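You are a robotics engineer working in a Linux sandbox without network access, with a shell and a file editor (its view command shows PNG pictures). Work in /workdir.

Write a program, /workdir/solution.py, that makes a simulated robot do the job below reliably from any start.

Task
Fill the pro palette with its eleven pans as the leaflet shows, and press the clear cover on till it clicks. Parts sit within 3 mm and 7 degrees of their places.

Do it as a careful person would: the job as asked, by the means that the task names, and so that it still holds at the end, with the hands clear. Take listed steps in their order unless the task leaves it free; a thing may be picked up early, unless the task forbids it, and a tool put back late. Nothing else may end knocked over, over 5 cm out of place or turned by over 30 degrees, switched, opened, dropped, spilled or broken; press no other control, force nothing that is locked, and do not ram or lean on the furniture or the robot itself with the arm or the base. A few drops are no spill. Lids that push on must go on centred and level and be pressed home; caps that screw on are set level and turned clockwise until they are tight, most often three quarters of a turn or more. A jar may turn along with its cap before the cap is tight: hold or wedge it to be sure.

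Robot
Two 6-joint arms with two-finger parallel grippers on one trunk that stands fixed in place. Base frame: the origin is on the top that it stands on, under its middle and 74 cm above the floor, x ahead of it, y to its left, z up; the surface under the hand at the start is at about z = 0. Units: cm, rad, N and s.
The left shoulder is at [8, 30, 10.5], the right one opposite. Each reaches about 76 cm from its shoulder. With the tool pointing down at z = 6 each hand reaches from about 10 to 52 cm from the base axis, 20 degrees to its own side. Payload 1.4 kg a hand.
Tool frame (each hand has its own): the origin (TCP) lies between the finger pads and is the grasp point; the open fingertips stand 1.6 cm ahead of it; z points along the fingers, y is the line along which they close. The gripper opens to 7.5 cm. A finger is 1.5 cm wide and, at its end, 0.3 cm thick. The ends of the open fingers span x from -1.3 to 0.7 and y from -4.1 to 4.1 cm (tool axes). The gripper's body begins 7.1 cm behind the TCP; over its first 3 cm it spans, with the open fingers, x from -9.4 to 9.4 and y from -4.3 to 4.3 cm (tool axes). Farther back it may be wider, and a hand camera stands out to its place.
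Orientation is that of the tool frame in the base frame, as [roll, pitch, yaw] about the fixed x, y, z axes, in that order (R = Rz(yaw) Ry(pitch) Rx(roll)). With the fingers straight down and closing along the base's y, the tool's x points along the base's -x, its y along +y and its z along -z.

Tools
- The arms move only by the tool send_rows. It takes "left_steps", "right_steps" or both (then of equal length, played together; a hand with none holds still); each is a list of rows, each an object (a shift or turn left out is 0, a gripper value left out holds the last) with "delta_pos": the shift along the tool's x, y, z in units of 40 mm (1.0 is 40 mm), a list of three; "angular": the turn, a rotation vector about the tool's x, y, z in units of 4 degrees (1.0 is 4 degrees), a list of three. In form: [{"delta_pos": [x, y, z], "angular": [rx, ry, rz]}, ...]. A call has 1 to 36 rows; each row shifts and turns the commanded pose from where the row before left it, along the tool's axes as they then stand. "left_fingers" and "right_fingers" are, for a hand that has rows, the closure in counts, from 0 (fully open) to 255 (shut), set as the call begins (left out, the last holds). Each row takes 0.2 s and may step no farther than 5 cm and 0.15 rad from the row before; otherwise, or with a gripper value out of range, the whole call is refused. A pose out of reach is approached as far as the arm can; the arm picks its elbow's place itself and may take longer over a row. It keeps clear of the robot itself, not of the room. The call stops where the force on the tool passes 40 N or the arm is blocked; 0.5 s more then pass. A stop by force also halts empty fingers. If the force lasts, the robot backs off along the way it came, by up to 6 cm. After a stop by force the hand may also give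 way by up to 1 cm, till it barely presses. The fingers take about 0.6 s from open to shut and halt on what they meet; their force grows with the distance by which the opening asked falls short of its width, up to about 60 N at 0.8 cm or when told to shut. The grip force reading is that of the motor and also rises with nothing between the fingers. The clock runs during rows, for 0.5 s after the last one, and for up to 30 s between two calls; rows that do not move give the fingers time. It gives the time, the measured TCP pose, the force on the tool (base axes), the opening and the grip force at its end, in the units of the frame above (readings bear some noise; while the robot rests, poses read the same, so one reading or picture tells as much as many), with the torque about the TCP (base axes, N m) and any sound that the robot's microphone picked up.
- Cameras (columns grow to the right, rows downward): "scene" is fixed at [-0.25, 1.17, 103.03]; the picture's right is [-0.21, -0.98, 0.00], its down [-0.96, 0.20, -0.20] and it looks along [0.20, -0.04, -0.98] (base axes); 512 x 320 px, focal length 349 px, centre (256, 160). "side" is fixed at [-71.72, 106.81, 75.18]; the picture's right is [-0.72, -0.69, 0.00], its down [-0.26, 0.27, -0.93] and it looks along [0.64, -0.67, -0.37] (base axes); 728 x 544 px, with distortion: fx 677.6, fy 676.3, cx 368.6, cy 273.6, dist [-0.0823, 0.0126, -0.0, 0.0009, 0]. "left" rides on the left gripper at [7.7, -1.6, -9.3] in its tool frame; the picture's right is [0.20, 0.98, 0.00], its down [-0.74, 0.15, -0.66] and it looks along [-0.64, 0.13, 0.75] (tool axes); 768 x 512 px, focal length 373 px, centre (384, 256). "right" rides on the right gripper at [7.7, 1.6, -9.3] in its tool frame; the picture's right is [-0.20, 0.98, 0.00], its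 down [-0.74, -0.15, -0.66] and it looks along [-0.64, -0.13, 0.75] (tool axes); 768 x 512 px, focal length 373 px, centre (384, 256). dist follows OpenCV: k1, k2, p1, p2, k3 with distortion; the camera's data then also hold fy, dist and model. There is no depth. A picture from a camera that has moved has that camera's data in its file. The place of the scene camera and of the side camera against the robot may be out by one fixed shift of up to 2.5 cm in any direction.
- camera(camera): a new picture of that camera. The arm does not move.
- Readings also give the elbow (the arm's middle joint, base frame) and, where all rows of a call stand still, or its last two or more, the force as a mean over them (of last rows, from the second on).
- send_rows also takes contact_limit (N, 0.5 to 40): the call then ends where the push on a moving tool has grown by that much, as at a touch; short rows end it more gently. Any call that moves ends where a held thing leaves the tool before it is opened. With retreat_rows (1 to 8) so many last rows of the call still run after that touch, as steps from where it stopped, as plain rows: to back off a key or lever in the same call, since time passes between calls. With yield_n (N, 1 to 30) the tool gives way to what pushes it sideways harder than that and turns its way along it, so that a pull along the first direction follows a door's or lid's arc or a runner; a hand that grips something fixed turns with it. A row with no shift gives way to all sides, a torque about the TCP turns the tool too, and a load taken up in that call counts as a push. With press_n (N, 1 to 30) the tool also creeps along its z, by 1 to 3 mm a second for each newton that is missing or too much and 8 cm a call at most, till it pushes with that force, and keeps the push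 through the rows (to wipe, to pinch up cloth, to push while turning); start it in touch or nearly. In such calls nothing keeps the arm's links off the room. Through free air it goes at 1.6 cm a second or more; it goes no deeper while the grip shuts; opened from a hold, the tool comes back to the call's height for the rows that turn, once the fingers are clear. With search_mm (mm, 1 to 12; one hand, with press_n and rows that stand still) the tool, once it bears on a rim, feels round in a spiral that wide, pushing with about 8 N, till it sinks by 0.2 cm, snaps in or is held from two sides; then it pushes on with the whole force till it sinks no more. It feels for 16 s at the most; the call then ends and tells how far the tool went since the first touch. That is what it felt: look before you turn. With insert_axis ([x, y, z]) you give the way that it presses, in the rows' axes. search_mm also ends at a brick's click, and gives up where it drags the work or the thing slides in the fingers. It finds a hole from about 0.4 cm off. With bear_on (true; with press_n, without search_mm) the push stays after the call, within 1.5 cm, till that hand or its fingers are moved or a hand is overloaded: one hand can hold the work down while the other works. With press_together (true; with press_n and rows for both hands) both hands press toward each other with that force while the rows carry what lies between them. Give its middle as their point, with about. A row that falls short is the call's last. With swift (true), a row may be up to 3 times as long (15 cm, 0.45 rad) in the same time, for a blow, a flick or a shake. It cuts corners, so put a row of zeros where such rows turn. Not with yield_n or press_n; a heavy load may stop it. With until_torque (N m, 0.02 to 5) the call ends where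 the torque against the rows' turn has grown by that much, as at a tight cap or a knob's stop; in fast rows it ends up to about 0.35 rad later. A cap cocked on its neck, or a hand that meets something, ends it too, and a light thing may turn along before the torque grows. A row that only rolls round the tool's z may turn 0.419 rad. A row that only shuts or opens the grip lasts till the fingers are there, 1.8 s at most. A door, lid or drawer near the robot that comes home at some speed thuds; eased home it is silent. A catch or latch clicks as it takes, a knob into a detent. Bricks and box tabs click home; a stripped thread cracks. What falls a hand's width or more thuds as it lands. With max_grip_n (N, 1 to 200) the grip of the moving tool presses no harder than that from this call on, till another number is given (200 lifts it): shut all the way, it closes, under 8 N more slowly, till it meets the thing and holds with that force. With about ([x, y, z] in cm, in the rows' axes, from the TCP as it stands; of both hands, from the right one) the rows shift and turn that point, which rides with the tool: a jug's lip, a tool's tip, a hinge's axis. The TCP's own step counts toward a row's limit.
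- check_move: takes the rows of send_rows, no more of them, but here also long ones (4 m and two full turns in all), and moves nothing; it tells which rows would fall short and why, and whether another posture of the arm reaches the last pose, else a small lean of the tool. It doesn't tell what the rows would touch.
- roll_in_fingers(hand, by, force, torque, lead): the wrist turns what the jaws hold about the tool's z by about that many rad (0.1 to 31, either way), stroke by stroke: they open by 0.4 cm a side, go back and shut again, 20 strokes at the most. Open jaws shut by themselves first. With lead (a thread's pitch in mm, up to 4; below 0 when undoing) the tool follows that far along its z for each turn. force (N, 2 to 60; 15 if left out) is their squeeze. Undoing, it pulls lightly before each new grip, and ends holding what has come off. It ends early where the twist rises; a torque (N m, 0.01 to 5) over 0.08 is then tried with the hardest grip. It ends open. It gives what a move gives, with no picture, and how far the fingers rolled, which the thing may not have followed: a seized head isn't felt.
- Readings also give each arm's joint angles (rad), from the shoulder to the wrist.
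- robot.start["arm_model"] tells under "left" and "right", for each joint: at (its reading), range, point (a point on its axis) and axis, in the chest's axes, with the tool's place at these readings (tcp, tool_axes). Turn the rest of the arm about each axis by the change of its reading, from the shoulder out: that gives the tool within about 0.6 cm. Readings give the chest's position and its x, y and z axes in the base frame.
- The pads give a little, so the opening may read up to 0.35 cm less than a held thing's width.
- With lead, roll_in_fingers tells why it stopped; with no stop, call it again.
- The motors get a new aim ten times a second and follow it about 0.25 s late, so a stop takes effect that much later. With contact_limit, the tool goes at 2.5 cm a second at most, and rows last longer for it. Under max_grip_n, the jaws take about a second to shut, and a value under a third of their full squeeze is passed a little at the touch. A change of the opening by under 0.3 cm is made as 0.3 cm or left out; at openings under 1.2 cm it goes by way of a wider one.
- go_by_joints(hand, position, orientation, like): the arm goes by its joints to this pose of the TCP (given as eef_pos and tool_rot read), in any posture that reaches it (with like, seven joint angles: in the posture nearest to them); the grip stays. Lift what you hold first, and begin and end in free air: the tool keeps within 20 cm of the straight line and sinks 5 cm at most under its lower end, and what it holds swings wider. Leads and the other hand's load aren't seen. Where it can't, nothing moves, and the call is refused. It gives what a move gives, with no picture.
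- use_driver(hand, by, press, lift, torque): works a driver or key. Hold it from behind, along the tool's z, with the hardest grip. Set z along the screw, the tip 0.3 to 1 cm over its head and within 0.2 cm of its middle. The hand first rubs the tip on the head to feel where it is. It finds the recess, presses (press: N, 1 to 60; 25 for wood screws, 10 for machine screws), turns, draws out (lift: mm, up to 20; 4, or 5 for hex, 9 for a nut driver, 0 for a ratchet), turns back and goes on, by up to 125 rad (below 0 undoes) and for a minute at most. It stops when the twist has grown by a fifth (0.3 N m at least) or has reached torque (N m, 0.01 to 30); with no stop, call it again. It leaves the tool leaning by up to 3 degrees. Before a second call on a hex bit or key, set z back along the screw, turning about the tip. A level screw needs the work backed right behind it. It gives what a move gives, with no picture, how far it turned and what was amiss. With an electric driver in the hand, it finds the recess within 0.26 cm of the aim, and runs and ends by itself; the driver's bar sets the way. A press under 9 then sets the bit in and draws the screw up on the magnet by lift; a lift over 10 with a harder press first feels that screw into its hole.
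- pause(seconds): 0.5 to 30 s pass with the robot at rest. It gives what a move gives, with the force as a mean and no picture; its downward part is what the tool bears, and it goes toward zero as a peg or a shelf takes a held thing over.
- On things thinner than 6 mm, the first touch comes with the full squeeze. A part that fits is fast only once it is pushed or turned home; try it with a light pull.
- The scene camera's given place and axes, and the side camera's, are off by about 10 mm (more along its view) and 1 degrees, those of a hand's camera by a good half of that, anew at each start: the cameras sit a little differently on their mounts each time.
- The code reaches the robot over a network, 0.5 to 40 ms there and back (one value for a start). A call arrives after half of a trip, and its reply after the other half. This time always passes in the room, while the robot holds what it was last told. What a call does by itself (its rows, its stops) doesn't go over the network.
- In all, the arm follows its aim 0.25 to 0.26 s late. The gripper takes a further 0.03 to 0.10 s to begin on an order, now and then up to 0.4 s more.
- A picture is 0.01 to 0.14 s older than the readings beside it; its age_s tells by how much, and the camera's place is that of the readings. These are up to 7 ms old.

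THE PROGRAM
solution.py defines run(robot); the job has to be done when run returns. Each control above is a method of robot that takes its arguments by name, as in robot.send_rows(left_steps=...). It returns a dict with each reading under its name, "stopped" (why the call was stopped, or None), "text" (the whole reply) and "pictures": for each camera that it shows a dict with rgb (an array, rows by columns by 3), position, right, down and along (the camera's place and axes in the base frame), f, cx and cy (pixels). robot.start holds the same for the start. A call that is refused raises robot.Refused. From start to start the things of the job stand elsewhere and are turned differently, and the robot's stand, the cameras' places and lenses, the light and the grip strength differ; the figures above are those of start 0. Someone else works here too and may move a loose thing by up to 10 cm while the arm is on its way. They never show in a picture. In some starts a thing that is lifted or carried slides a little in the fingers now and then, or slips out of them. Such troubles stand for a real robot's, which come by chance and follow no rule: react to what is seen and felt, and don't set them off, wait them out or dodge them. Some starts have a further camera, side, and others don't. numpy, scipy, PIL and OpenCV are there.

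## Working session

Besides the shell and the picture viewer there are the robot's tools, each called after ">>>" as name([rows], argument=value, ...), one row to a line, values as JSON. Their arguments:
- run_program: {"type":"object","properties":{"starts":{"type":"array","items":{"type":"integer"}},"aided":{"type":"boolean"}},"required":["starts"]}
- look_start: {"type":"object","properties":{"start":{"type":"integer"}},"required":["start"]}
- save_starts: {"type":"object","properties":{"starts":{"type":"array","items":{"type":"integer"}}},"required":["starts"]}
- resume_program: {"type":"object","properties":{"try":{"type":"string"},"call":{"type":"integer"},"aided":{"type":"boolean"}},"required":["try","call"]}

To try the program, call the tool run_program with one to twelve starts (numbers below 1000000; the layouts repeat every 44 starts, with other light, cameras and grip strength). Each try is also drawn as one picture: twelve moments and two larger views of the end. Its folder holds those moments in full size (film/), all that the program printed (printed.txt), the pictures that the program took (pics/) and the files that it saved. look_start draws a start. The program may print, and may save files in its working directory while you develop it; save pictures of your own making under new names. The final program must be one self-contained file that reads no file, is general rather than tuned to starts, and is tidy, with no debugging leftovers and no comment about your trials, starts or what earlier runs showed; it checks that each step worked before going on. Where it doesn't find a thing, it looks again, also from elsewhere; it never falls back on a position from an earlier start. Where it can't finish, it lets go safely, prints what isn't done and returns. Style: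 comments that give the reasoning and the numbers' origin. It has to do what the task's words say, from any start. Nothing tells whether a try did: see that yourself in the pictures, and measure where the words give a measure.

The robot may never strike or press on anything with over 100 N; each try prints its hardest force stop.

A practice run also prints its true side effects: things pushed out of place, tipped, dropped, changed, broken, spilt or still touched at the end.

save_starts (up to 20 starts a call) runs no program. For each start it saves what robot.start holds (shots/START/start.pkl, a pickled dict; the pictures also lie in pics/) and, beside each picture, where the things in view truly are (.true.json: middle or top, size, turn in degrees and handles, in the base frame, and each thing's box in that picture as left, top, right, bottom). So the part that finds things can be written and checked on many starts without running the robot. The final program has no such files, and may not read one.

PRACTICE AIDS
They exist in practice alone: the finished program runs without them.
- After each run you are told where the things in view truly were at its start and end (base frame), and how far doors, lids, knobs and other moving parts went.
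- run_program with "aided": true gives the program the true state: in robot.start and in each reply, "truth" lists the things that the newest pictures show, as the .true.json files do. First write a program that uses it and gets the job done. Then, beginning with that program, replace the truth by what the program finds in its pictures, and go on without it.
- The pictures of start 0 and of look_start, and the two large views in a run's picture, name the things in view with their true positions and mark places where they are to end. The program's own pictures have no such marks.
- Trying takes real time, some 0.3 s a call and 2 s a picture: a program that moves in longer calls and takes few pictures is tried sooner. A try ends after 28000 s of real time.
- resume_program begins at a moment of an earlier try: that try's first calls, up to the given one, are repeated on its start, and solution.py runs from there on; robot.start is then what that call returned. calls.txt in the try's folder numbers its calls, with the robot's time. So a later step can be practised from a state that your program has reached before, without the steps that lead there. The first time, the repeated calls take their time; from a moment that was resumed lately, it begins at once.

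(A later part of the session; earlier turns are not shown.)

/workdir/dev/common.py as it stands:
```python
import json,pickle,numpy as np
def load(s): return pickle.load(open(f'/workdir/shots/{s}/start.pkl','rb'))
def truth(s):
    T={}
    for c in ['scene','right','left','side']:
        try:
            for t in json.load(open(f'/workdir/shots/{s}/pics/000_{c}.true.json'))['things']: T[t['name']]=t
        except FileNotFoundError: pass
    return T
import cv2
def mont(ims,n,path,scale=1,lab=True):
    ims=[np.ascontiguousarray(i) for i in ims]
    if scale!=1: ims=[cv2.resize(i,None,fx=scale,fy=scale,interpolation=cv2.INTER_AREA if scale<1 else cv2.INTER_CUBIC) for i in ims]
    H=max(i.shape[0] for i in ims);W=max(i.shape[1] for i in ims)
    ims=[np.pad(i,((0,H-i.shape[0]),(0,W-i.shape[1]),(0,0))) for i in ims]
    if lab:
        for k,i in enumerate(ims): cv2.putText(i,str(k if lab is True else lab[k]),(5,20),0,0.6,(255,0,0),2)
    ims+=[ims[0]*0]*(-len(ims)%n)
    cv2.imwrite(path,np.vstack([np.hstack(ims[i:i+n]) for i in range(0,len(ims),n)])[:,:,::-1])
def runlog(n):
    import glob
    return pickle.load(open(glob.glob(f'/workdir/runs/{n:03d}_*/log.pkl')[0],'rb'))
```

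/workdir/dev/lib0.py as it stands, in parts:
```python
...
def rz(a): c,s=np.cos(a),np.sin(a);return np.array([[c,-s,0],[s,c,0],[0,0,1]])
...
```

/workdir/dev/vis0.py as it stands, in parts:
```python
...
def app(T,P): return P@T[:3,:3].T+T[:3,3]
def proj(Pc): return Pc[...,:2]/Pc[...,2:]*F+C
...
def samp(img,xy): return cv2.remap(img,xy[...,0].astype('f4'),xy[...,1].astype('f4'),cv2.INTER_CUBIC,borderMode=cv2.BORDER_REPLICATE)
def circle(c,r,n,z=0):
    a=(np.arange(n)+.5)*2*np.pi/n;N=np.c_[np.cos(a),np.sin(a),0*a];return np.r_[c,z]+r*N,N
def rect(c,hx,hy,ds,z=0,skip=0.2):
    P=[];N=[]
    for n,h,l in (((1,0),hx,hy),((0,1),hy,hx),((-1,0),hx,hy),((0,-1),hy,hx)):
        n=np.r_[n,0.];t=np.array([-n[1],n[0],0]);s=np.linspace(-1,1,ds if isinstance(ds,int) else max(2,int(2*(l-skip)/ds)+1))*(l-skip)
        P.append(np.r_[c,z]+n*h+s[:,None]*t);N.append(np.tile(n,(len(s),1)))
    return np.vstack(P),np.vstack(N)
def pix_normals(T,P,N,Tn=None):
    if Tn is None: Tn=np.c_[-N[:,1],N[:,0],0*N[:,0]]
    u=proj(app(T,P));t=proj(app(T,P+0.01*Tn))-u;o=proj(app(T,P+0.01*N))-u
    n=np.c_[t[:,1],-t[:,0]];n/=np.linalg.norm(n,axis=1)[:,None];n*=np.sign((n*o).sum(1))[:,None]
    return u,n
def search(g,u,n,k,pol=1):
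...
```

```bash
cd /workdir; cat dev/vis0.py; cat dev/fing.py | head -40; cat dev/fing2.py
```

```text
import cv2, numpy as np
from lib0 import *
F=373.0;C=np.array([383.5,255.5])
def camT(p): 
    return frame(Rot.from_matrix(np.array([p['right'],p['down'],p['along']]).T).as_matrix(),p['position'])
def app(T,P): return P@T[:3,:3].T+T[:3,3]
def proj(Pc): return Pc[...,:2]/Pc[...,2:]*F+C
def expm(d): return frame(Rot.from_rotvec(d[3:]).as_matrix(),d[:3])
def logm(T): return np.r_[T[:3,3],Rot.from_matrix(T[:3,:3]).as_rotvec()]
def samp(img,xy): return cv2.remap(img,xy[...,0].astype('f4'),xy[...,1].astype('f4'),cv2.INTER_CUBIC,borderMode=cv2.BORDER_REPLICATE)
def circle(c,r,n,z=0):
    a=(np.arange(n)+.5)*2*np.pi/n;N=np.c_[np.cos(a),np.sin(a),0*a];return np.r_[c,z]+r*N,N
def rect(c,hx,hy,ds,z=0,skip=0.2):
    P=[];N=[]
    for n,h,l in (((1,0),hx,hy),((0,1),hy,hx),((-1,0),hx,hy),((0,-1),hy,hx)):
        n=np.r_[n,0.];t=np.array([-n[1],n[0],0]);s=np.linspace(-1,1,ds if isinstance(ds,int) else max(2,int(2*(l-skip)/ds)+1))*(l-skip)
        P.append(np.r_[c,z]+n*h+s[:,None]*t);N.append(np.tile(n,(len(s),1)))
    return np.vstack(P),np.vstack(N)
def pix_normals(T,P,N,Tn=None):
    if Tn is None: Tn=np.c_[-N[:,1],N[:,0],0*N[:,0]]
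    u=proj(app(T,P));t=proj(app(T,P+0.01*Tn))-u;o=proj(app(T,P+0.01*N))-u
    n=np.c_[t[:,1],-t[:,0]];n/=np.linalg.norm(n,axis=1)[:,None];n*=np.sign((n*o).sum(1))[:,None]
    return u,n
def search(g,u,n,k,pol=1):
    s=np.arange(-k-1,k+1.01,0.5);t=np.c_[-n[:,1],n[:,0]]
    pr=sum(samp(g,u[:,None]+s[None,:,None]*n[:,None]+a*t[:,None]) for a in (-1.5,0,1.5))/3
    d=(pr[:,2:]-pr[:,:-2])*np.reshape(pol,(-1,1));s=s[1:-1]
    pk=(d[:,1:-1]>=d[:,:-2])&(d[:,1:-1]>=d[:,2:])
    sc=np.where(pk,d[:,1:-1]*np.exp(-.5*(s[1:-1]/k)**2),0);i=sc.argmax(1)+1;r=np.arange(len(u))
    a,b,c=d[r,i-1],d[r,i],d[r,i+1]
    off=s[i]+0.25*(a-c)/np.minimum(a-2*b+c,-1e-6)
    return off,np.where(sc.max(1)>0,b,0)
def draw(rgb,pts,sc=2,gain=1.0,cols=None,crop=None):
    im=cv2.resize(np.clip(rgb*gain,0,255).astype('u1'),None,fx=sc,fy=sc,interpolation=cv2.INTER_CUBIC)
    for k,p in enumerate(pts):
        for x,y in p:
            if abs(x)<3000 and abs(y)<3000: cv2.circle(im,(int(((x+.5)*sc-.5)*16),int(((y+.5)*sc-.5)*16)),10,(cols or [(255,0,0),(0,255,0),(0,128,255),(255,255,0),(255,0,255),(0,255,255)])[k%6],-1,cv2.LINE_AA,4)
    if crop is not None: im=im[int(crop[1]*sc):int(crop[3]*sc),int(crop[0]*sc):int(crop[2]*sc)]
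    return im
from vis0 import *
from common import *
from scipy.optimize import least_squares
def nominal(h):
    s=SIDE[h];al=np.array([-0.643,0.133*s,0.754]);ri=np.array([0.2035*s,0.979,0])
    al/=np.linalg.norm(al);ri-=al*(ri@al);ri/=np.linalg.norm(ri)
    return frame(np.array([ri,np.cross(al,ri),al]).T,[7.73,-1.59*s,-9.32])
M0=nominal('right')@expm(np.r_[-0.22,0.15,-0.12,np.radians([.36,-.39,-.09])])
def tri(a,b):
    r=least_squares(lambda x:np.r_[proj(app(inv(M0),np.array([x[0],3.75+x[1],x[2]])))-a,proj(app(inv(M0),np.array([x[0],-3.75-x[1],x[2]])))-b],[0,0,0]);return r.x,np.abs(r.fun).max().round(1)
if __name__=='__main__':
    for n,a,b in (('A',(501.5,196.5),(288,234)),('tip',(509,195),(282,234)),('B',(501,221),(298,256)),('C',(551,242),(247,290)),('D',(735,371),(140,414))):
        print(n,*tri(a,b))
    def onpad(u,y):
        d=M0[:3,:3]@np.r_[(np.array(u)-C)/F,1];return M0[:3,3]+d*(y-M0[1,3])/d[1]
    for u in ((501.5,196.5),(501,221),(515,300),(536,400),(556,480)): print(onpad(u,3.75))
    for u in ((288,234),(298,256),(302,300),(308,400),(312,455)): print(onpad(u,-3.75))
    L=runlog(6);mont([draw(l['pic']['rgb'],[],1.5,1.5,crop=(60,170,768,512)) for l in L[:5]]+[draw(L[5]['pic']['rgb'],[],1.5,1.5,crop=(60,170,768,512))],2,'a.png',.72)
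from fing import *
from scipy.sparse import lil_matrix
# vertices: x, outward y from the pad, z
V0=np.array([[.37,.07,1.4],[.35,.33,1.45],[.52,.75,-1.45],[.5,2.0,-4.0],[-.59,.03,1.3],[-1.7,.05,-.1],[-3.2,.1,-2.2]])
SEG=[(0,1,2,.3,.7,0),(1,2,10,.1,.93,0),(2,3,12,.07,1,0),(0,4,5,.2,.85,1),(4,5,8,.12,1,1),(5,6,8,0,1,1)]
def fmodel(V,gap):
    P=[];Tn=[];S=[];inner=[]
    for s in (1,-1):
        W=V*[1,s,1]+[0,s*gap/2,0]
        for a,b,n,t0,t1,inn in SEG:
            t=np.linspace(t0,t1,n)[:,None];P.append(W[a]+t*(W[b]-W[a]));Tn.append(np.tile(W[b]-W[a],(n,1)));S+=[s*(-1 if inn else 1)]*n;inner+=[inn*s]*n
    return np.vstack(P),np.vstack(Tn),np.array(S),np.array(inner)
def fnorm(T,P,Tn,S):
    u=proj(app(T,P));t=proj(app(T,P+.01*Tn))-u;t/=np.linalg.norm(t,axis=1)[:,None]
    return u,np.c_[t[:,1],-t[:,0]]*S[:,None]
def fvis(T,inner,gap):
    cy=inv(T)[1,3];return (inner==0)|((inner*(inner*gap/2-cy)>1.0)&(gap>2))
def fcoarse(G,T,V,gap):
    P,Tn,S,inner=fmodel(V,gap);lg=np.log(cv2.GaussianBlur(G,(0,0),2.5)+10);gx=cv2.Sobel(lg,cv2.CV_32F,1,0)/8;gy=cv2.Sobel(lg,cv2.CV_32F,0,1)/8
    u,n=fnorm(T,P,Tn,S);a=np.arange(-1.5,1.51,.125);D=np.stack(np.meshgrid(a,a,np.arange(-2,2.1,.2)),-1).reshape(-1,3)
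    q=np.clip(np.round(proj(app(T,P)[None]+D[:,None])).astype(int),0,[767,511])
    s=np.clip(gx[q[...,1],q[...,0]]*n[:,0]+gy[q[...,1],q[...,0]]*n[:,1],-.06,.06).mean(1)
    return frame(p=D[s.argmax()])@T
def fobs(G,T,V,gap,k):
    P,Tn,S,inner=fmodel(V,gap);u,n=fnorm(T,P,Tn,S);off,st=search(G,u,n,k);g=(st>8)&fvis(T,inner,gap)&(u[:,0]>4)&(u[:,0]<763)&(u[:,1]<507)
    return np.flatnonzero(g),(u+off[:,None]*n)[g],n[g]
SIG=np.array([.5,.5,.6,.01,.01,.01])
if __name__=='__main__':
    data=[]
    for s in list(range(48))+[88,89]:
        d=load(s)
        for h in SIDE:
            G=cv2.GaussianBlur(d['pictures'][h]['rgb'].mean(2).astype('f4'),(0,0),.6)
            data.append(dict(s=s,h=h,ims=[(G[:,::-1].copy() if h=='left' else G,d[h+'_finger_gap'])]))
    for l in runlog(6)[:10]:
        h=l['cam'];G=cv2.GaussianBlur(l['pic']['rgb'].mean(2).astype('f4'),(0,0),.6)
        data[0 if h=='left' else 1]['ims'].append((G[:,::-1].copy() if h=='left' else G,l['r'][h+'_finger_gap']))
    V=V0.copy();Mn=nominal('right')
    X=np.array([logm(inv(Mn)@inv(fcoarse(d['ims'][0][0],inv(Mn),V,7.5))) for d in data])
    for k in (12,8,5,3,2,2):
        obs=[[(gap,)+fobs(G,inv(Mn@expm(x)),V,gap,k) for G,gap in d['ims']] for d,x in zip(data,X)]
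        def res(o,x,V):
            T=inv(Mn@expm(x));return np.concatenate([((proj(app(T,fmodel(V,gap)[0][i]))-t)*n).sum(1) for gap,i,t,n in o])
        sg=k/8
        for it in range(4):
            H=np.zeros((21+6*len(X),)*2);b=np.zeros(len(H));rs=[]
            for j,(o,x) in enumerate(zip(obs,X)):
                r=res(o,x,V);rs.append(1.48*np.median(np.abs(r)))
                J=np.array([(res(o,x,V+1e-4*e.reshape(-1,3))-r)/1e-4 for e in np.eye(21)]+[(res(o,x+1e-5*e,V)-r)/1e-5 for e in np.eye(6)]).T
                w=1/(1+(r/sg)**2)/(2*sg)**2;ix=np.r_[:21,21+6*j:27+6*j]
                H[np.ix_(ix,ix)]+=J.T@(w[:,None]*J);b[ix]-=J.T@(w*r)
                H[ix[21:],ix[21:]]+=1/SIG**2;b[ix[21:]]-=x/SIG**2
            pw=np.ones((7,3))/.5**2;pw[3,2]=pw[6,2]=pw[5,2]=1e6
            H[range(21),range(21)]+=pw.ravel();b[:21]-=(V-V0).ravel()*pw.ravel()
            d=np.linalg.solve(H,b);V=V+d[:21].reshape(-1,3);X=X+d[21:].reshape(-1,6)
        print(k,np.median(rs),np.max(rs))
    print(V);print(X.mean(0),X.std(0),np.degrees(X[:,3:].std(0)),np.abs(X).max(0));print(X[:6]);print(np.round(rs,2))
    pickle.dump(V,open('fing.pkl','wb'))
    mont([draw(np.repeat(data[j]['ims'][m][0][...,None],3,2),[proj(app(inv(Mn@expm(X[j])),fmodel(V,data[j]['ims'][m][1])[0]))],1.3,1.2,crop=(100,140,690,400)) for j,m in ((1,0),(1,3),(1,5),(0,0),(4,0),(int(np.argmax(rs)),0))],2,'a.png')
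```

```bash
cd /workdir; cat dev/ba2.py; cat dev/kf.py; cat dev/e3.py
```

```text
from ba1 import *
g,Ts=pickle.load(open('ba1.pkl','rb'))
g=np.array([6.3,9.5,-0.95]+[-4.2,-7.6,1.44,0, -4.2,-3.8,1.44,0, -4.2,0,1.44,0, -4.2,3.8,1.44,0, -4.2,7.6,1.44,0, 3.0,6.3,2.64,0,
  0,-7.6,1.44,1.44, 0,-3.3,1.44,1.44, 0,1.0,1.44,1.44, 4.1,-6.4,1.44,2.64, 4.1,-0.2,1.44,2.64])
Gs=[cv2.GaussianBlur(l['pic']['rgb'].mean(2).astype('f4'),(0,0),.6) for l in L]
obs=[fit(G,T,g,(5,3,2,2)) for G,T in zip(Gs,Ts)];Ts=[o[0] for o in obs]
print([round(float(1.48*np.median(np.abs(o[4]))),2) for o in obs])
P,N,K=model(g)
res={}
for o in obs:
    T=o[0];sc=np.linalg.norm(proj(app(T,P[o[1]]+.01*N[o[1]]))-proj(app(T,P[o[1]])),axis=1)*100
    for i,r,s in zip(o[1],o[4],sc): res.setdefault((K[i],tuple(N[i,:2].round().astype(int).tolist()) if K[i]>5 else 0),[]).append(-r/s)
for k in sorted(res,key=str): print(k,len(res[k]),np.median(res[k]).round(3))
pickle.dump((g,Ts),open('ba2.pkl','wb'))
from vis0 import *
from common import *
from scipy.optimize import least_squares
L=[l for l in runlog(6) if l['tag']=='pal'];g,Ts=pickle.load(open('ba2.pkl','rb'))
h='right'
Q=np.array([(ik(h,pose(l['r'],h))+jr(l['r'],h))/2 for l in L]);Qc=np.array([ik(h,l['cmd'][h]) for l in L])
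M=np.mean([logm(inv(pose(l['r'],h))@camT(l['pic'])) for l in L],0);M=expm(M);print(M)
Tc=[frame(p=(26.6,-20.5,2.8))@inv(T) for T in Ts]
def grav(q):
    T,pts,ax=chain(h,q)
    ms=[(1.5,(pts[1]+pts[2])/2,1),(1.0,(pts[2]+pts[3])/2,2),(.45,(pts[3]+pts[4])/2,3),(.4,pts[4],4),(.8,T[:3,3]-T[:3,2]*10-T[:3,0]*4,5)]
    return np.array([sum(np.cross(c-pts[j],[0,0,-9.81*m])@ax[j]/100 for m,c,k in ms if k>=j) for j in range(6)])
G=np.array([grav(q) for q in Q]);D=np.sign(Q-np.vstack([Q[0],Q[:-1]]))
def f(x,use):
    out=[]
    for q,gq,d,qc,T in zip(Q,G,D,Qc,Tc):
        E=logm(inv(T)@expm(np.r_[x[24:27],0,0,0])@fk(h,q+x[:6]+use[0]*x[12:18]*gq+use[1]*x[18:24]*d+use[2]*x[27:33]*(qc-q))@M@expm(x[6:12]))
        out+=list(E[:3]/.03)+list(E[3:]/.002)
    return np.r_[out,x[:6]/.05,x[6:9]/.6,x[9:12]/.012,x[12:18]/.02,x[18:24]/.02,x[24:27]/.05,x[27:33]/1]
for use in ((0,0,0),(1,0,0),(0,1,0),(1,1,0),(1,0,1),(1,1,1)):
    r=least_squares(f,np.zeros(33),args=(use,));e=r.fun[:6*len(L)].reshape(-1,6)*[.03,.03,.03,.002,.002,.002]
    print(use,'rms',e.std(0)[:3],np.degrees(e.std(0)[3:]));x=r.x
    print('  off',np.degrees(x[:6]),'cam',x[6:9],np.degrees(x[9:12]),'\n  comp',np.degrees(x[12:18]),'back',np.degrees(x[18:24]),x[24:27],x[27:])
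print(np.c_[Qc-Q,D])
def qm(r,h): return (ik(h,pose(r,h))+jr(r,h))/2
def run(robot):
    b=Bot(robot);h='right';out=[]
    b.go(h,[28,-18,8],down(10,0));q0=ik(h,b.cmd[h])
    def rec(tag):
        out.append((tag,ik(h,b.cmd[h]),jr(b.r,h),pose(b.r,h),b.r['clock'],b.r[h+'_ft_force']))
    rec('arrive')
    for i in range(4): b.send(h,[b.cmd[h]]);rec('wait')
    b.r=robot.pause(seconds=5);rec('wait5')
    st=np.array([.003,.005,.005,.006,.006,.01])*[1,1,-1,1,1,1]
    for k in list(range(1,9))+list(range(7,-9,-1))+list(range(-7,9)):
        b.send(h,[fk(h,q0+k*st)]);rec('ramp')
    for k in (-3,3,-3,3,-4,4,-5,5,0):
        b.send(h,[fk(h,q0+k*st)]);rec('jump')
        b.send(h,[b.cmd[h]]);rec('wait')
    pickle.dump(out,open('log.pkl','wb'))
```

View /workdir/start0/pics/000_scene.png

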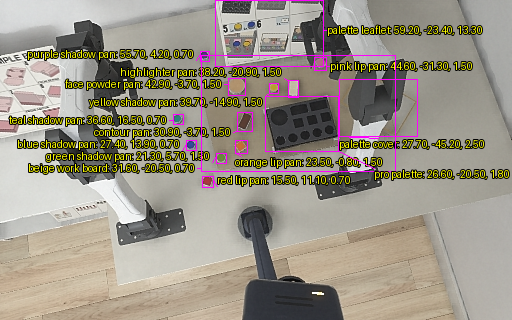

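View /workdir/start0/pics/000_side.png

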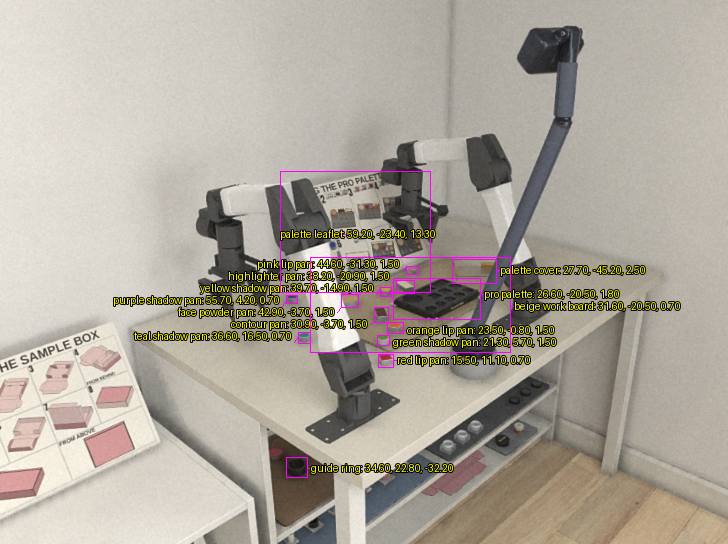

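```bash
cd /workdir/dev; cat ba1.py; cat > v1.py <<'E'
from common import *
L=runlog(7)
print([(l['tag'],l['cam']) for l in L])
P=[l for l in L if l['tag']=='pan']
mont([l['pic']['rgb'] for l in P[:4]],2,'a.png',1)
P=[l for l in L if l['tag']=='cover']
mont([l['pic']['rgb'] for l in P[:8:2]],2,'b.png',1)
P=[l for l in runlog(6) if l['tag']=='pal']
mont([l['pic']['rgb'] for l in P[::6]],2,'c.png',1)
E
python v1.py
```

```text
from vis0 import *
from common import *
from scipy.optimize import least_squares
L=[l for l in runlog(6) if l['tag']=='pal']
# geometry vector
names=['hx','hy','ledge']+[f'{w}{k}' for w in range(11) for k in 'xyab']
g0=np.array([6.4,9.6,-0.6]+[-4.3,-7.8,1.47,0, -4.3,-3.9,1.47,0, -4.3,0,1.47,0, -4.3,3.9,1.47,0, -4.3,7.8,1.47,0, 3.05,6.4,2.7,0,
  0,-7.8,1.45,1.45, 0,-3.4,1.45,1.45, 0,1.0,1.45,1.45, 4.25,-6.55,1.45,2.67, 4.25,-0.2,1.45,2.67])
def model(g):
    P=[];N=[];K=[]
    for w in range(11):
        x,y,a,b=g[3+4*w:7+4*w]
        p,n=circle((x,y),a,32) if w<6 else rect((x,y),a,b,8,skip=.3)
        P.append(p);N.append(n);K+=[w]*len(p)
    for k,(hx,hy,z,sk) in enumerate([(g[0],g[1],0,.4),(6.6,9.8,g[2],.5),(6.6,9.8,-2.0,2.2)]):
        p,n=rect((0,0),hx,hy,24,z,sk);P.append(p);N.append(n);K+=[11+k]*len(p)
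    return np.vstack(P),np.vstack(N),np.array(K)
def visible(T,P,N,K,g):
    c=inv(T)[:3,3];ok_=np.ones(len(P),bool)
    h=np.where(np.abs(N[:,0])>0,0,1);cn=N@c
    ang=[(np.array(hh)[h]-cn)/(c[2]-z) for hh,z in (((g[0],g[1]),0),((6.6,9.8),g[2]),((6.6,9.8),-2.0))]
    ang=np.array(ang);best=ang.argmax(0)
    o=K>=11;ok_[o]=best[o]==K[o]-11
    u=proj(app(T,P));ok_&=(u[:,0]>5)&(u[:,0]<762)&(u[:,1]>5)&(u[:,1]<506)
    ok_&=~((u[:,1]>205)&(np.abs(u[:,0]-390)<14+(u[:,1]-205)*0.65))
    return ok_
def coarse(G,T,g):
    P,N,K=model(g);v=visible(T,P,N,K,g);P,N=P[v],N[v];u,n=pix_normals(T,P,N)
    lg=np.log(cv2.GaussianBlur(G,(0,0),2)+10);gx=cv2.Sobel(lg,cv2.CV_32F,1,0)/8;gy=cv2.Sobel(lg,cv2.CV_32F,0,1)/8
    best=(-1,None)
    for rot in np.radians(np.arange(-6,7,2)):
      for dz in (-1,0,1):
        T1=expm(np.array([0,0,dz,0,0,0]))@T@expm(np.array([0,0,0,0,0,rot]));u,n=pix_normals(T1,P,N)
        sh=np.stack(np.meshgrid(np.arange(-42,43,3),np.arange(-42,43,3)),-1).reshape(-1,2)
        q=np.clip(np.round(u[None]+sh[:,None]).astype(int),0,[767,511])
        s=np.clip(gx[q[...,1],q[...,0]]*n[:,0]+gy[q[...,1],q[...,0]]*n[:,1],-.04,.04).mean(1)
        if s.max()>best[0]:
            d=sh[s.argmax()];best=(s.max(),expm(np.array([0,0,0,-d[1]/F*.8,d[0]/F*.9,0]))@T1)
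    return best[1]
def fit(G,T,g,ks=(12,8,6,4,3,2,2)):
    P0,N0,K0=model(g)
    for k in ks:
        v=visible(T,P0,N0,K0,g);P,N=P0[v],N0[v]
        u,n=pix_normals(T,P,N);off,st=search(G,u,n,k);good=st>2;tgt=u+off[:,None]*n
        f=lambda d:((proj(app(T@expm(d),P))-tgt)*n).sum(1)[good]
        r=least_squares(f,np.zeros(6),loss='cauchy',f_scale=k/5);T=T@expm(r.x)
    return T,np.flatnonzero(v)[good],tgt[good],n[good],r.fun
if __name__=='__main__':
    g=g0.copy();Gs=[cv2.GaussianBlur(l['pic']['rgb'].mean(2).astype('f4'),(0,0),.6) for l in L]
    Ts=[coarse(G,inv(camT(l['pic']))@frame(p=(26.6,-20.5,2.8)),g) for l,G in zip(L,Gs)]
    for it in range(4):
        obs=[fit(G,T,g,(12,8,6,4,3,2,2) if it==0 else (3,2)) for G,T in zip(Gs,Ts)];Ts=[o[0] for o in obs]
        print([round(1.48*np.median(np.abs(o[4])),2) for o in obs])
        def f(x):
            P=model(x[:len(g)])[0]
            return np.concatenate([((proj(app(o[0]@expm(x[len(g)+6*i:][:6]),P[o[1]]))-o[2])*o[3]).sum(1) for i,o in enumerate(obs)]+[(x[:len(g)]-g0)*.1])
        r=least_squares(f,np.r_[g,np.zeros(6*len(L))],loss='cauchy',f_scale=.3,max_nfev=8);g=r.x[:len(g)]
        Ts=[T@expm(r.x[len(g)+6*i:][:6]) for i,T in enumerate(Ts)]
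    print(g[:3]);print(g[3:].reshape(-1,4))
    pickle.dump((g,Ts),open('ba1.pkl','wb'))
    P,N,K=model(g)
    mont([draw(L[i]['pic']['rgb'],[proj(app(Ts[i],P[visible(Ts[i],P,N,K,g)]))],1.4,2.0,crop=(110,0,660,300)) for i in (0,3,5,9,14,20)],2,'a.png')
    for l,T in zip(L,Ts):
        Tc=frame(p=(26.6,-20.5,2.8))@inv(T);D=Tc@inv(camT(l['pic']))
        print(jr(l['r'],'right'),Tc[:3,3]-l['pic']['position'],np.degrees(logm(D)[3:]))
[('x', 'right'), ('finger', 'left'), ('finger', 'left'), ('finger', 'left'), ('finger', 'left'), ('pan', 'right'), ('pan', 'right'), ('pan', 'right'), ('pan', 'right'), ('pan', 'right'), ('pan', 'right'), ('pan', 'right'), ('cover', 'right'), ('cover', 'right'), ('cover', 'right'), ('cover', 'right'), ('cover', 'right'), ('cover', 'right'), ('cover', 'right'), ('cover', 'right')]
```

View /workdir/dev/a.png

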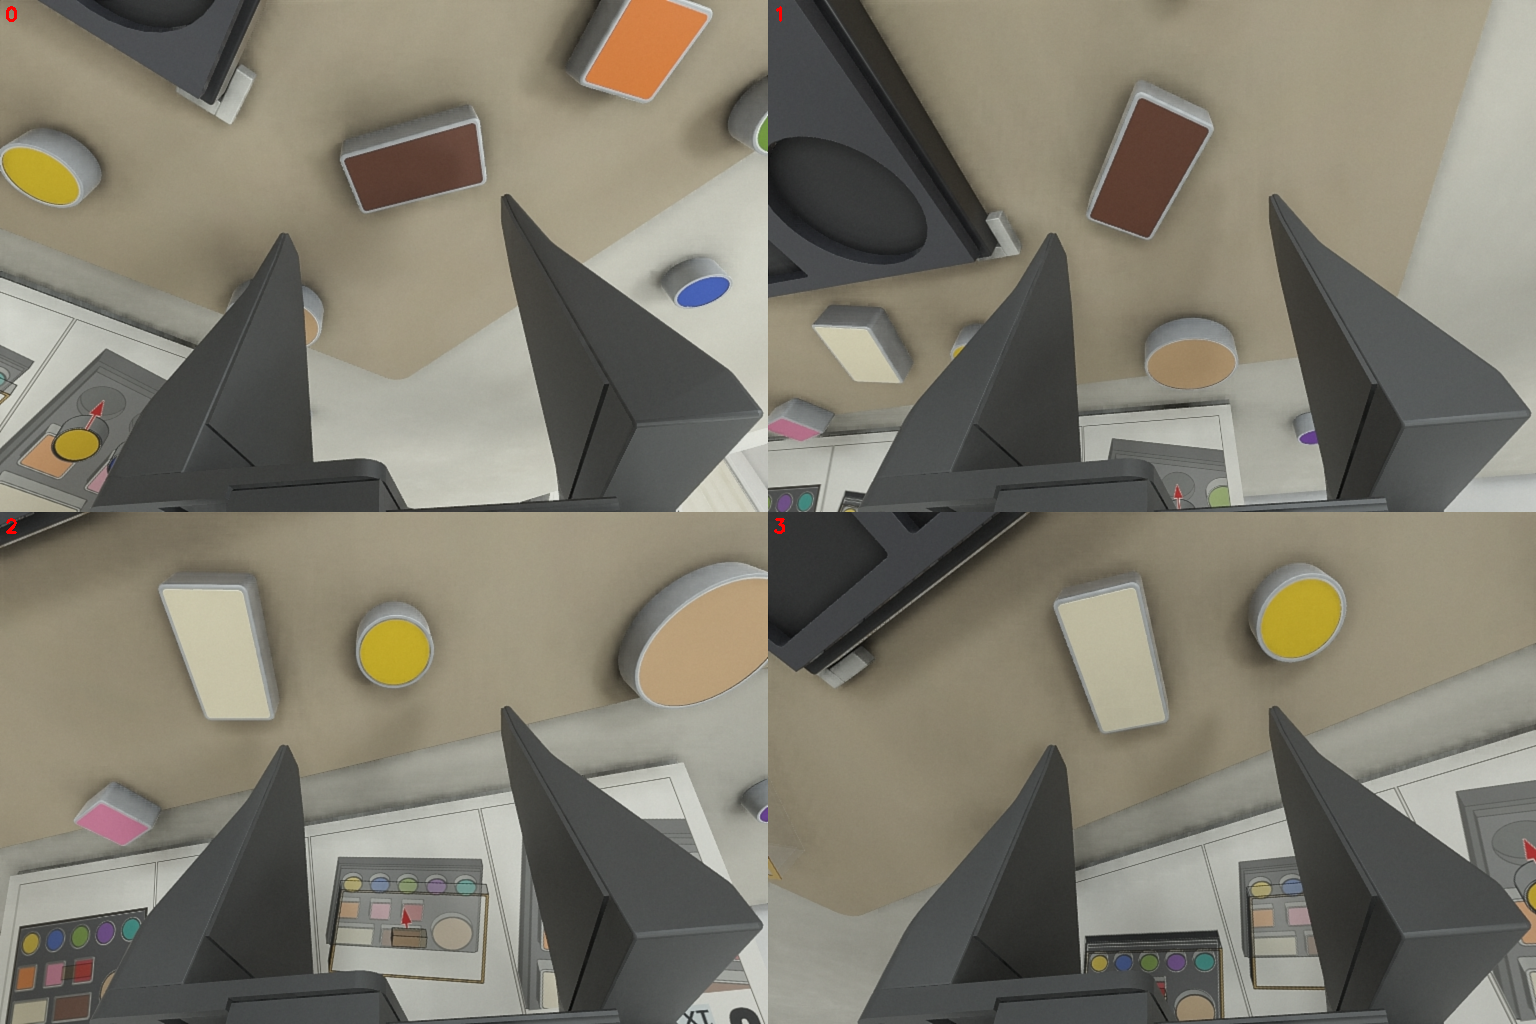

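View /workdir/dev/c.png

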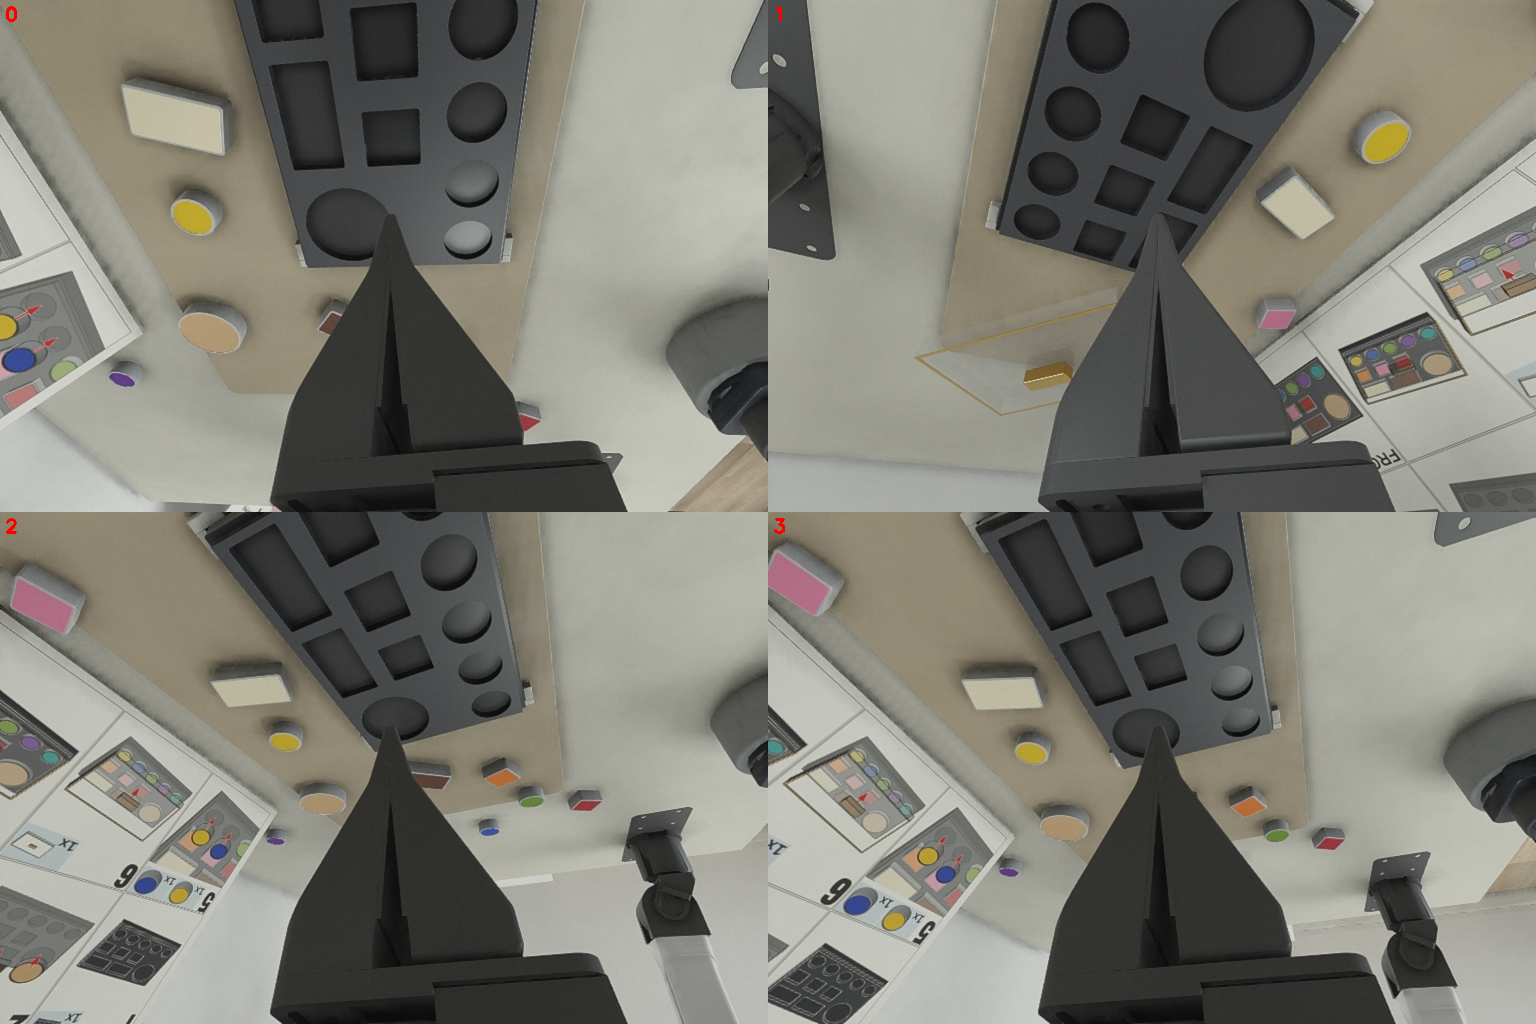

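```bash
cd /workdir/dev; cat > v1.py <<'E'
from common import *
L=runlog(7)
P=[l for l in L if l['tag']=='pan']
def cr(i,x,y,w=80): return cv2.resize(P[i]['pic']['rgb'][max(0,y-w):y+w,x-w:x+w],None,fx=4,fy=4,interpolation=cv2.INTER_CUBIC)
mont([cr(0,413,160),cr(3,530,100),cr(0,640,80),cr(2,680,130)],2,'a.png',1)
P=[l for l in L if l['tag']=='cover']
mont([l['pic']['rgb'] for l in P[:8:2]],2,'b.png',1)
E
python v1.py
```

```text
(no output)
```

View /workdir/dev/a.png

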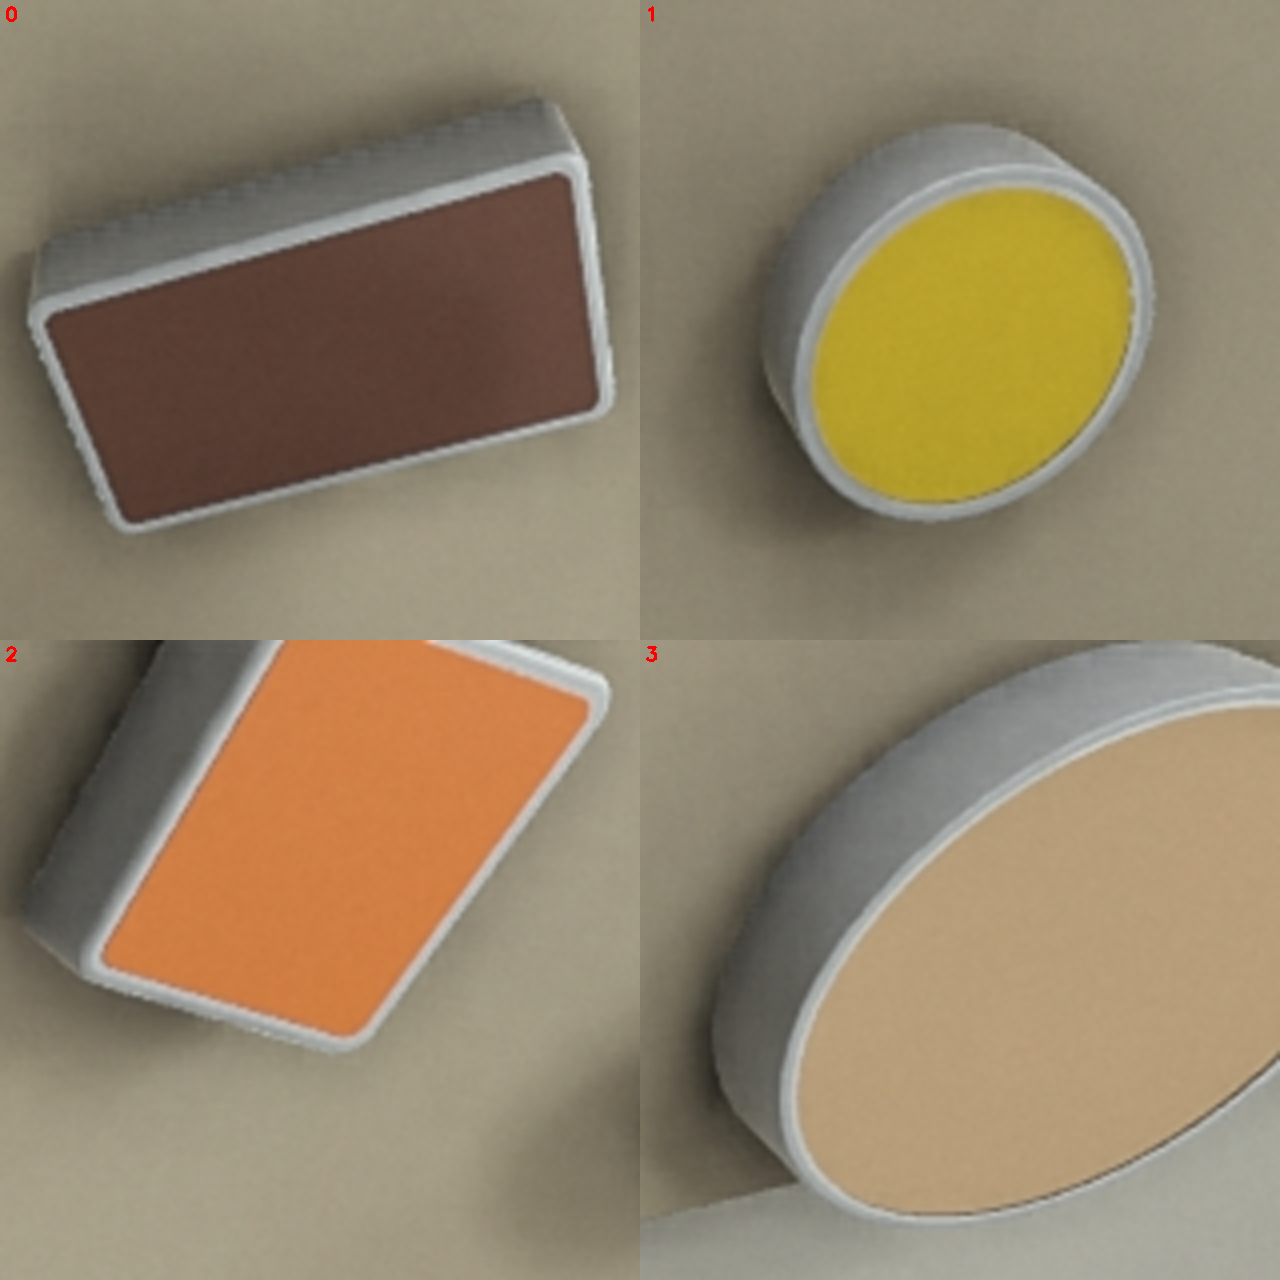

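View /workdir/dev/b.png

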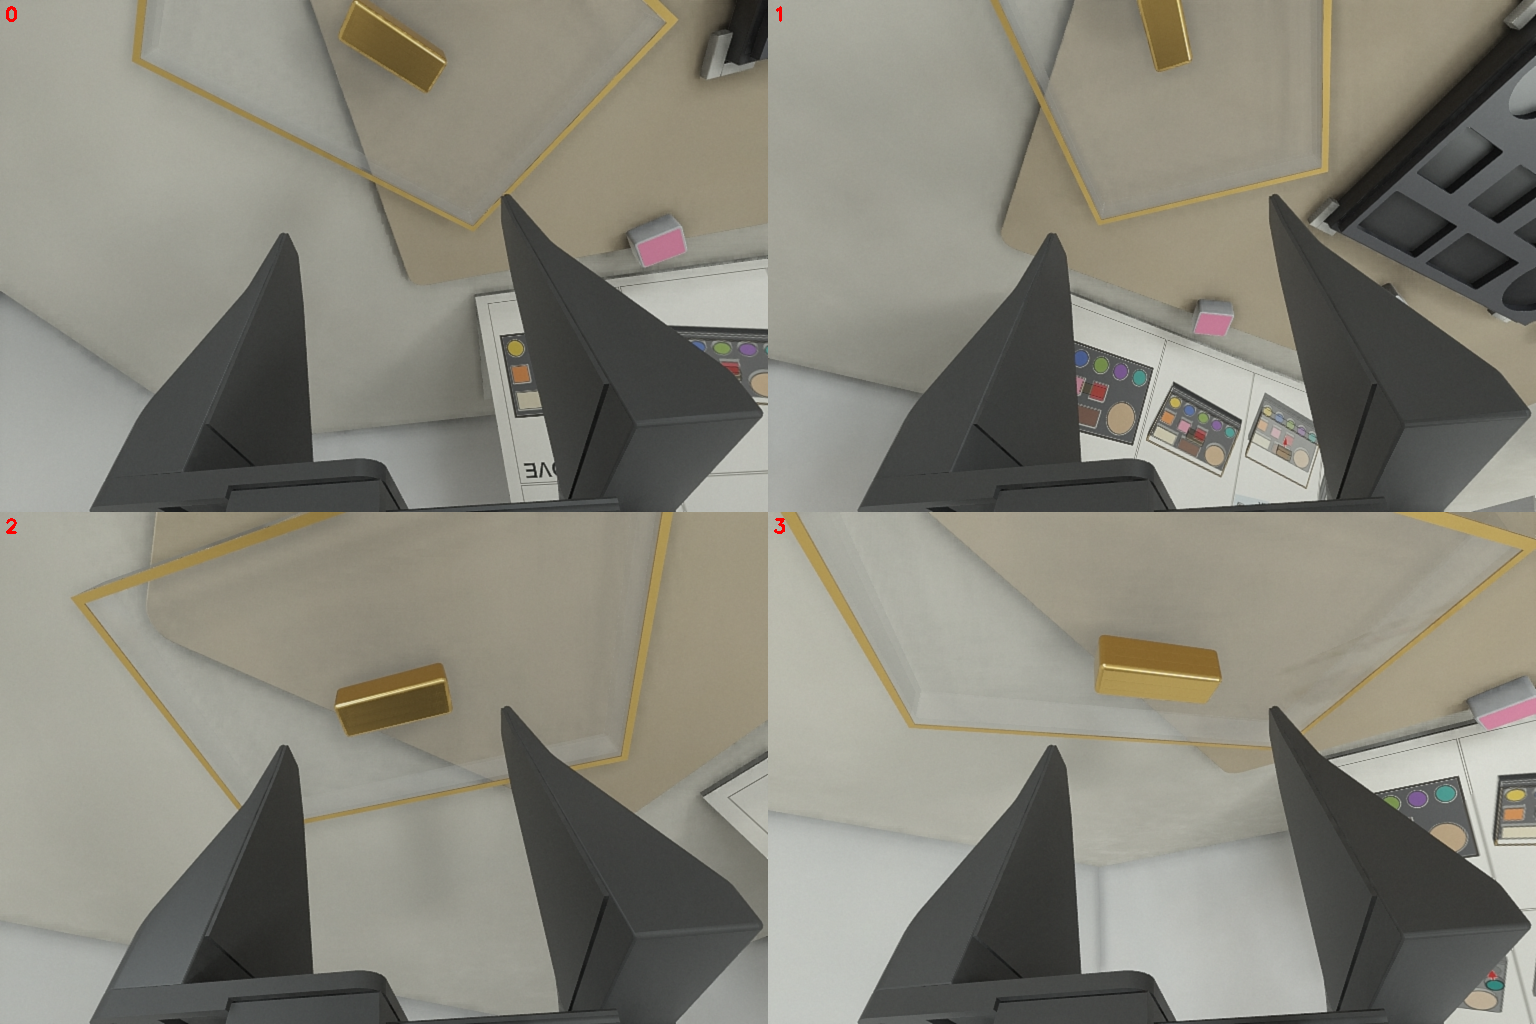

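```bash
cd /workdir/dev; cat > pf.py <<'E'
from vis0 import *
from common import *
from scipy.optimize import least_squares
L=[l for l in runlog(6) if l['tag']=='pal'];g,Ts=pickle.load(open('ba2.pkl','rb'))
tr=truth(0)
def outline(hx,hy,rnd,z=0):
    return circle((0,0),hx,32,z) if rnd else rect((0,0),hx,hy,8,z,skip=.3)
for name,t in tr.items():
    if ' pan' not in name: continue
    rnd='shadow' in name or 'powder' in name
    print(name,t['centre'],t['size'],t['yaw'],t['tilt'],end=' ')
    x=np.array([t['centre'][0]-26.6,t['centre'][1]+20.5,t['centre'][2]+.7-2.8,np.radians(t['yaw']),t['size'][0]/2-.15,t['size'][1]/2-.15])
    def mod(x):
        P,N=outline(x[4],x[5],rnd);R=rz(x[3]);return P@R.T+x[:3],N@R.T
    for k in (6,4,2,2):
        obs=[];cols=[]
        for l,T in zip(L,Ts):
            P,N=mod(x);u,n=pix_normals(T,P,N)
            if (u<5).any() or (u>[762,506]).any() or ((u[:,1]>205)&(np.abs(u[:,0]-390)<14+(u[:,1]-205)*0.65)).any() or np.ptp(u,axis=0).max()<24: continue
            im=cv2.GaussianBlur(l['pic']['rgb'].astype('f4'),(0,0),.6);c=samp(im,u.mean(0)[None,None])[0,0];d=c-c.mean();d/=np.linalg.norm(d);cols.append(c)
            off,st=search((im@d).astype('f4'),u,n,k,-1);obs.append((T,u+off[:,None]*n,n,st>1))
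        if len(obs)<3: break
        f=lambda x:np.concatenate([((proj(app(T,mod(x)[0]))-t)*n).sum(1)[g] for T,t,n,g in obs])
        r=least_squares(f,x,loss='cauchy',f_scale=k/4);x=r.x
    print(len(obs),x+[26.6,-20.5,2.8,0,0,0],1.48*np.median(np.abs(r.fun)).round(2),np.median(cols,0) if cols else '')
E
python pf.py
```

```text
face powder pan [42.9, -3.7, 1.5] [5.2, 5.2, 1.4] 77.0 0 0 [42.905 -3.725  2.212 -0.091 17.734  2.45 ] 0.37 
contour pan [30.9, -3.7, 1.5] [5.2, 2.8, 1.4] 144.0 0 1 [30.9   -3.7    2.2    2.513  2.45   1.25 ] 0.37 [94.099 66.091 56.461]
highlighter pan [38.2, -20.9, 1.5] [5.2, 2.8, 1.4] -17.0 0 18 [ 38.195 -20.904   2.175  -0.299   2.43    1.235] 0.2812 [189.328 185.337 160.711]
red lip pan [15.5, 11.1, 0.7] [2.8, 2.8, 1.4] -119.0 0 5 [15.418 11.403  1.31  -2.081  1.211  1.222] 0.1628 [151.418  58.295  61.401]
pink lip pan [44.6, -31.3, 1.5] [2.8, 2.8, 1.4] -70.0 0 7 [ 44.61  -31.3     2.197  -1.227   1.252   1.252] 0.296 [163.37   99.383 122.573]
orange lip pan [23.5, -0.8, 1.5] [2.8, 2.8, 1.4] -67.0 0 5 [23.511 -0.555  2.089 -1.171  1.244  1.242] 0.1628 [177.849 104.677  52.597]
teal shadow pan [36.6, 16.5, 0.7] [2.8, 2.8, 1.4] 113.0 0 1 [36.6   16.5    1.4    1.972  1.25   1.25 ] 0.1628 [70.091 72.9   72.175]
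purple shadow pan [55.7, 4.2, 0.7] [2.8, 2.8, 1.4] -41.0 0 0 [55.681  4.15   1.471 -2.219 17.17   1.25 ] 0.6364 
green shadow pan [21.3, 5.7, 1.5] [2.8, 2.8, 1.4] 70.0 0 4 [21.272  6.589  1.752  2.407  3.223  1.25 ] nan [ 97.448 130.321  54.794]
blue shadow pan [27.4, 13.9, 0.7] [2.8, 2.8, 1.4] 90.0 0 2 [27.4   13.9    1.4    1.571  1.25   1.25 ] nan [ 56.464  78.552 148.712]
yellow shadow pan [39.7, -14.9, 1.5] [2.8, 2.8, 1.4] 11.0 0 19 [ 39.705 -14.905   2.2     0.809   2.49    1.25 ] nan [186.313 163.078  42.89 ]
numpy/_core/fromnumeric.py:3860: RuntimeWarning: Mean of empty slice.
  return _methods._mean(a, axis=axis, dtype=dtype,
numpy/_core/_methods.py:144: RuntimeWarning: invalid value encountered in scalar divide
  ret = ret.dtype.type(ret / rcount)
```

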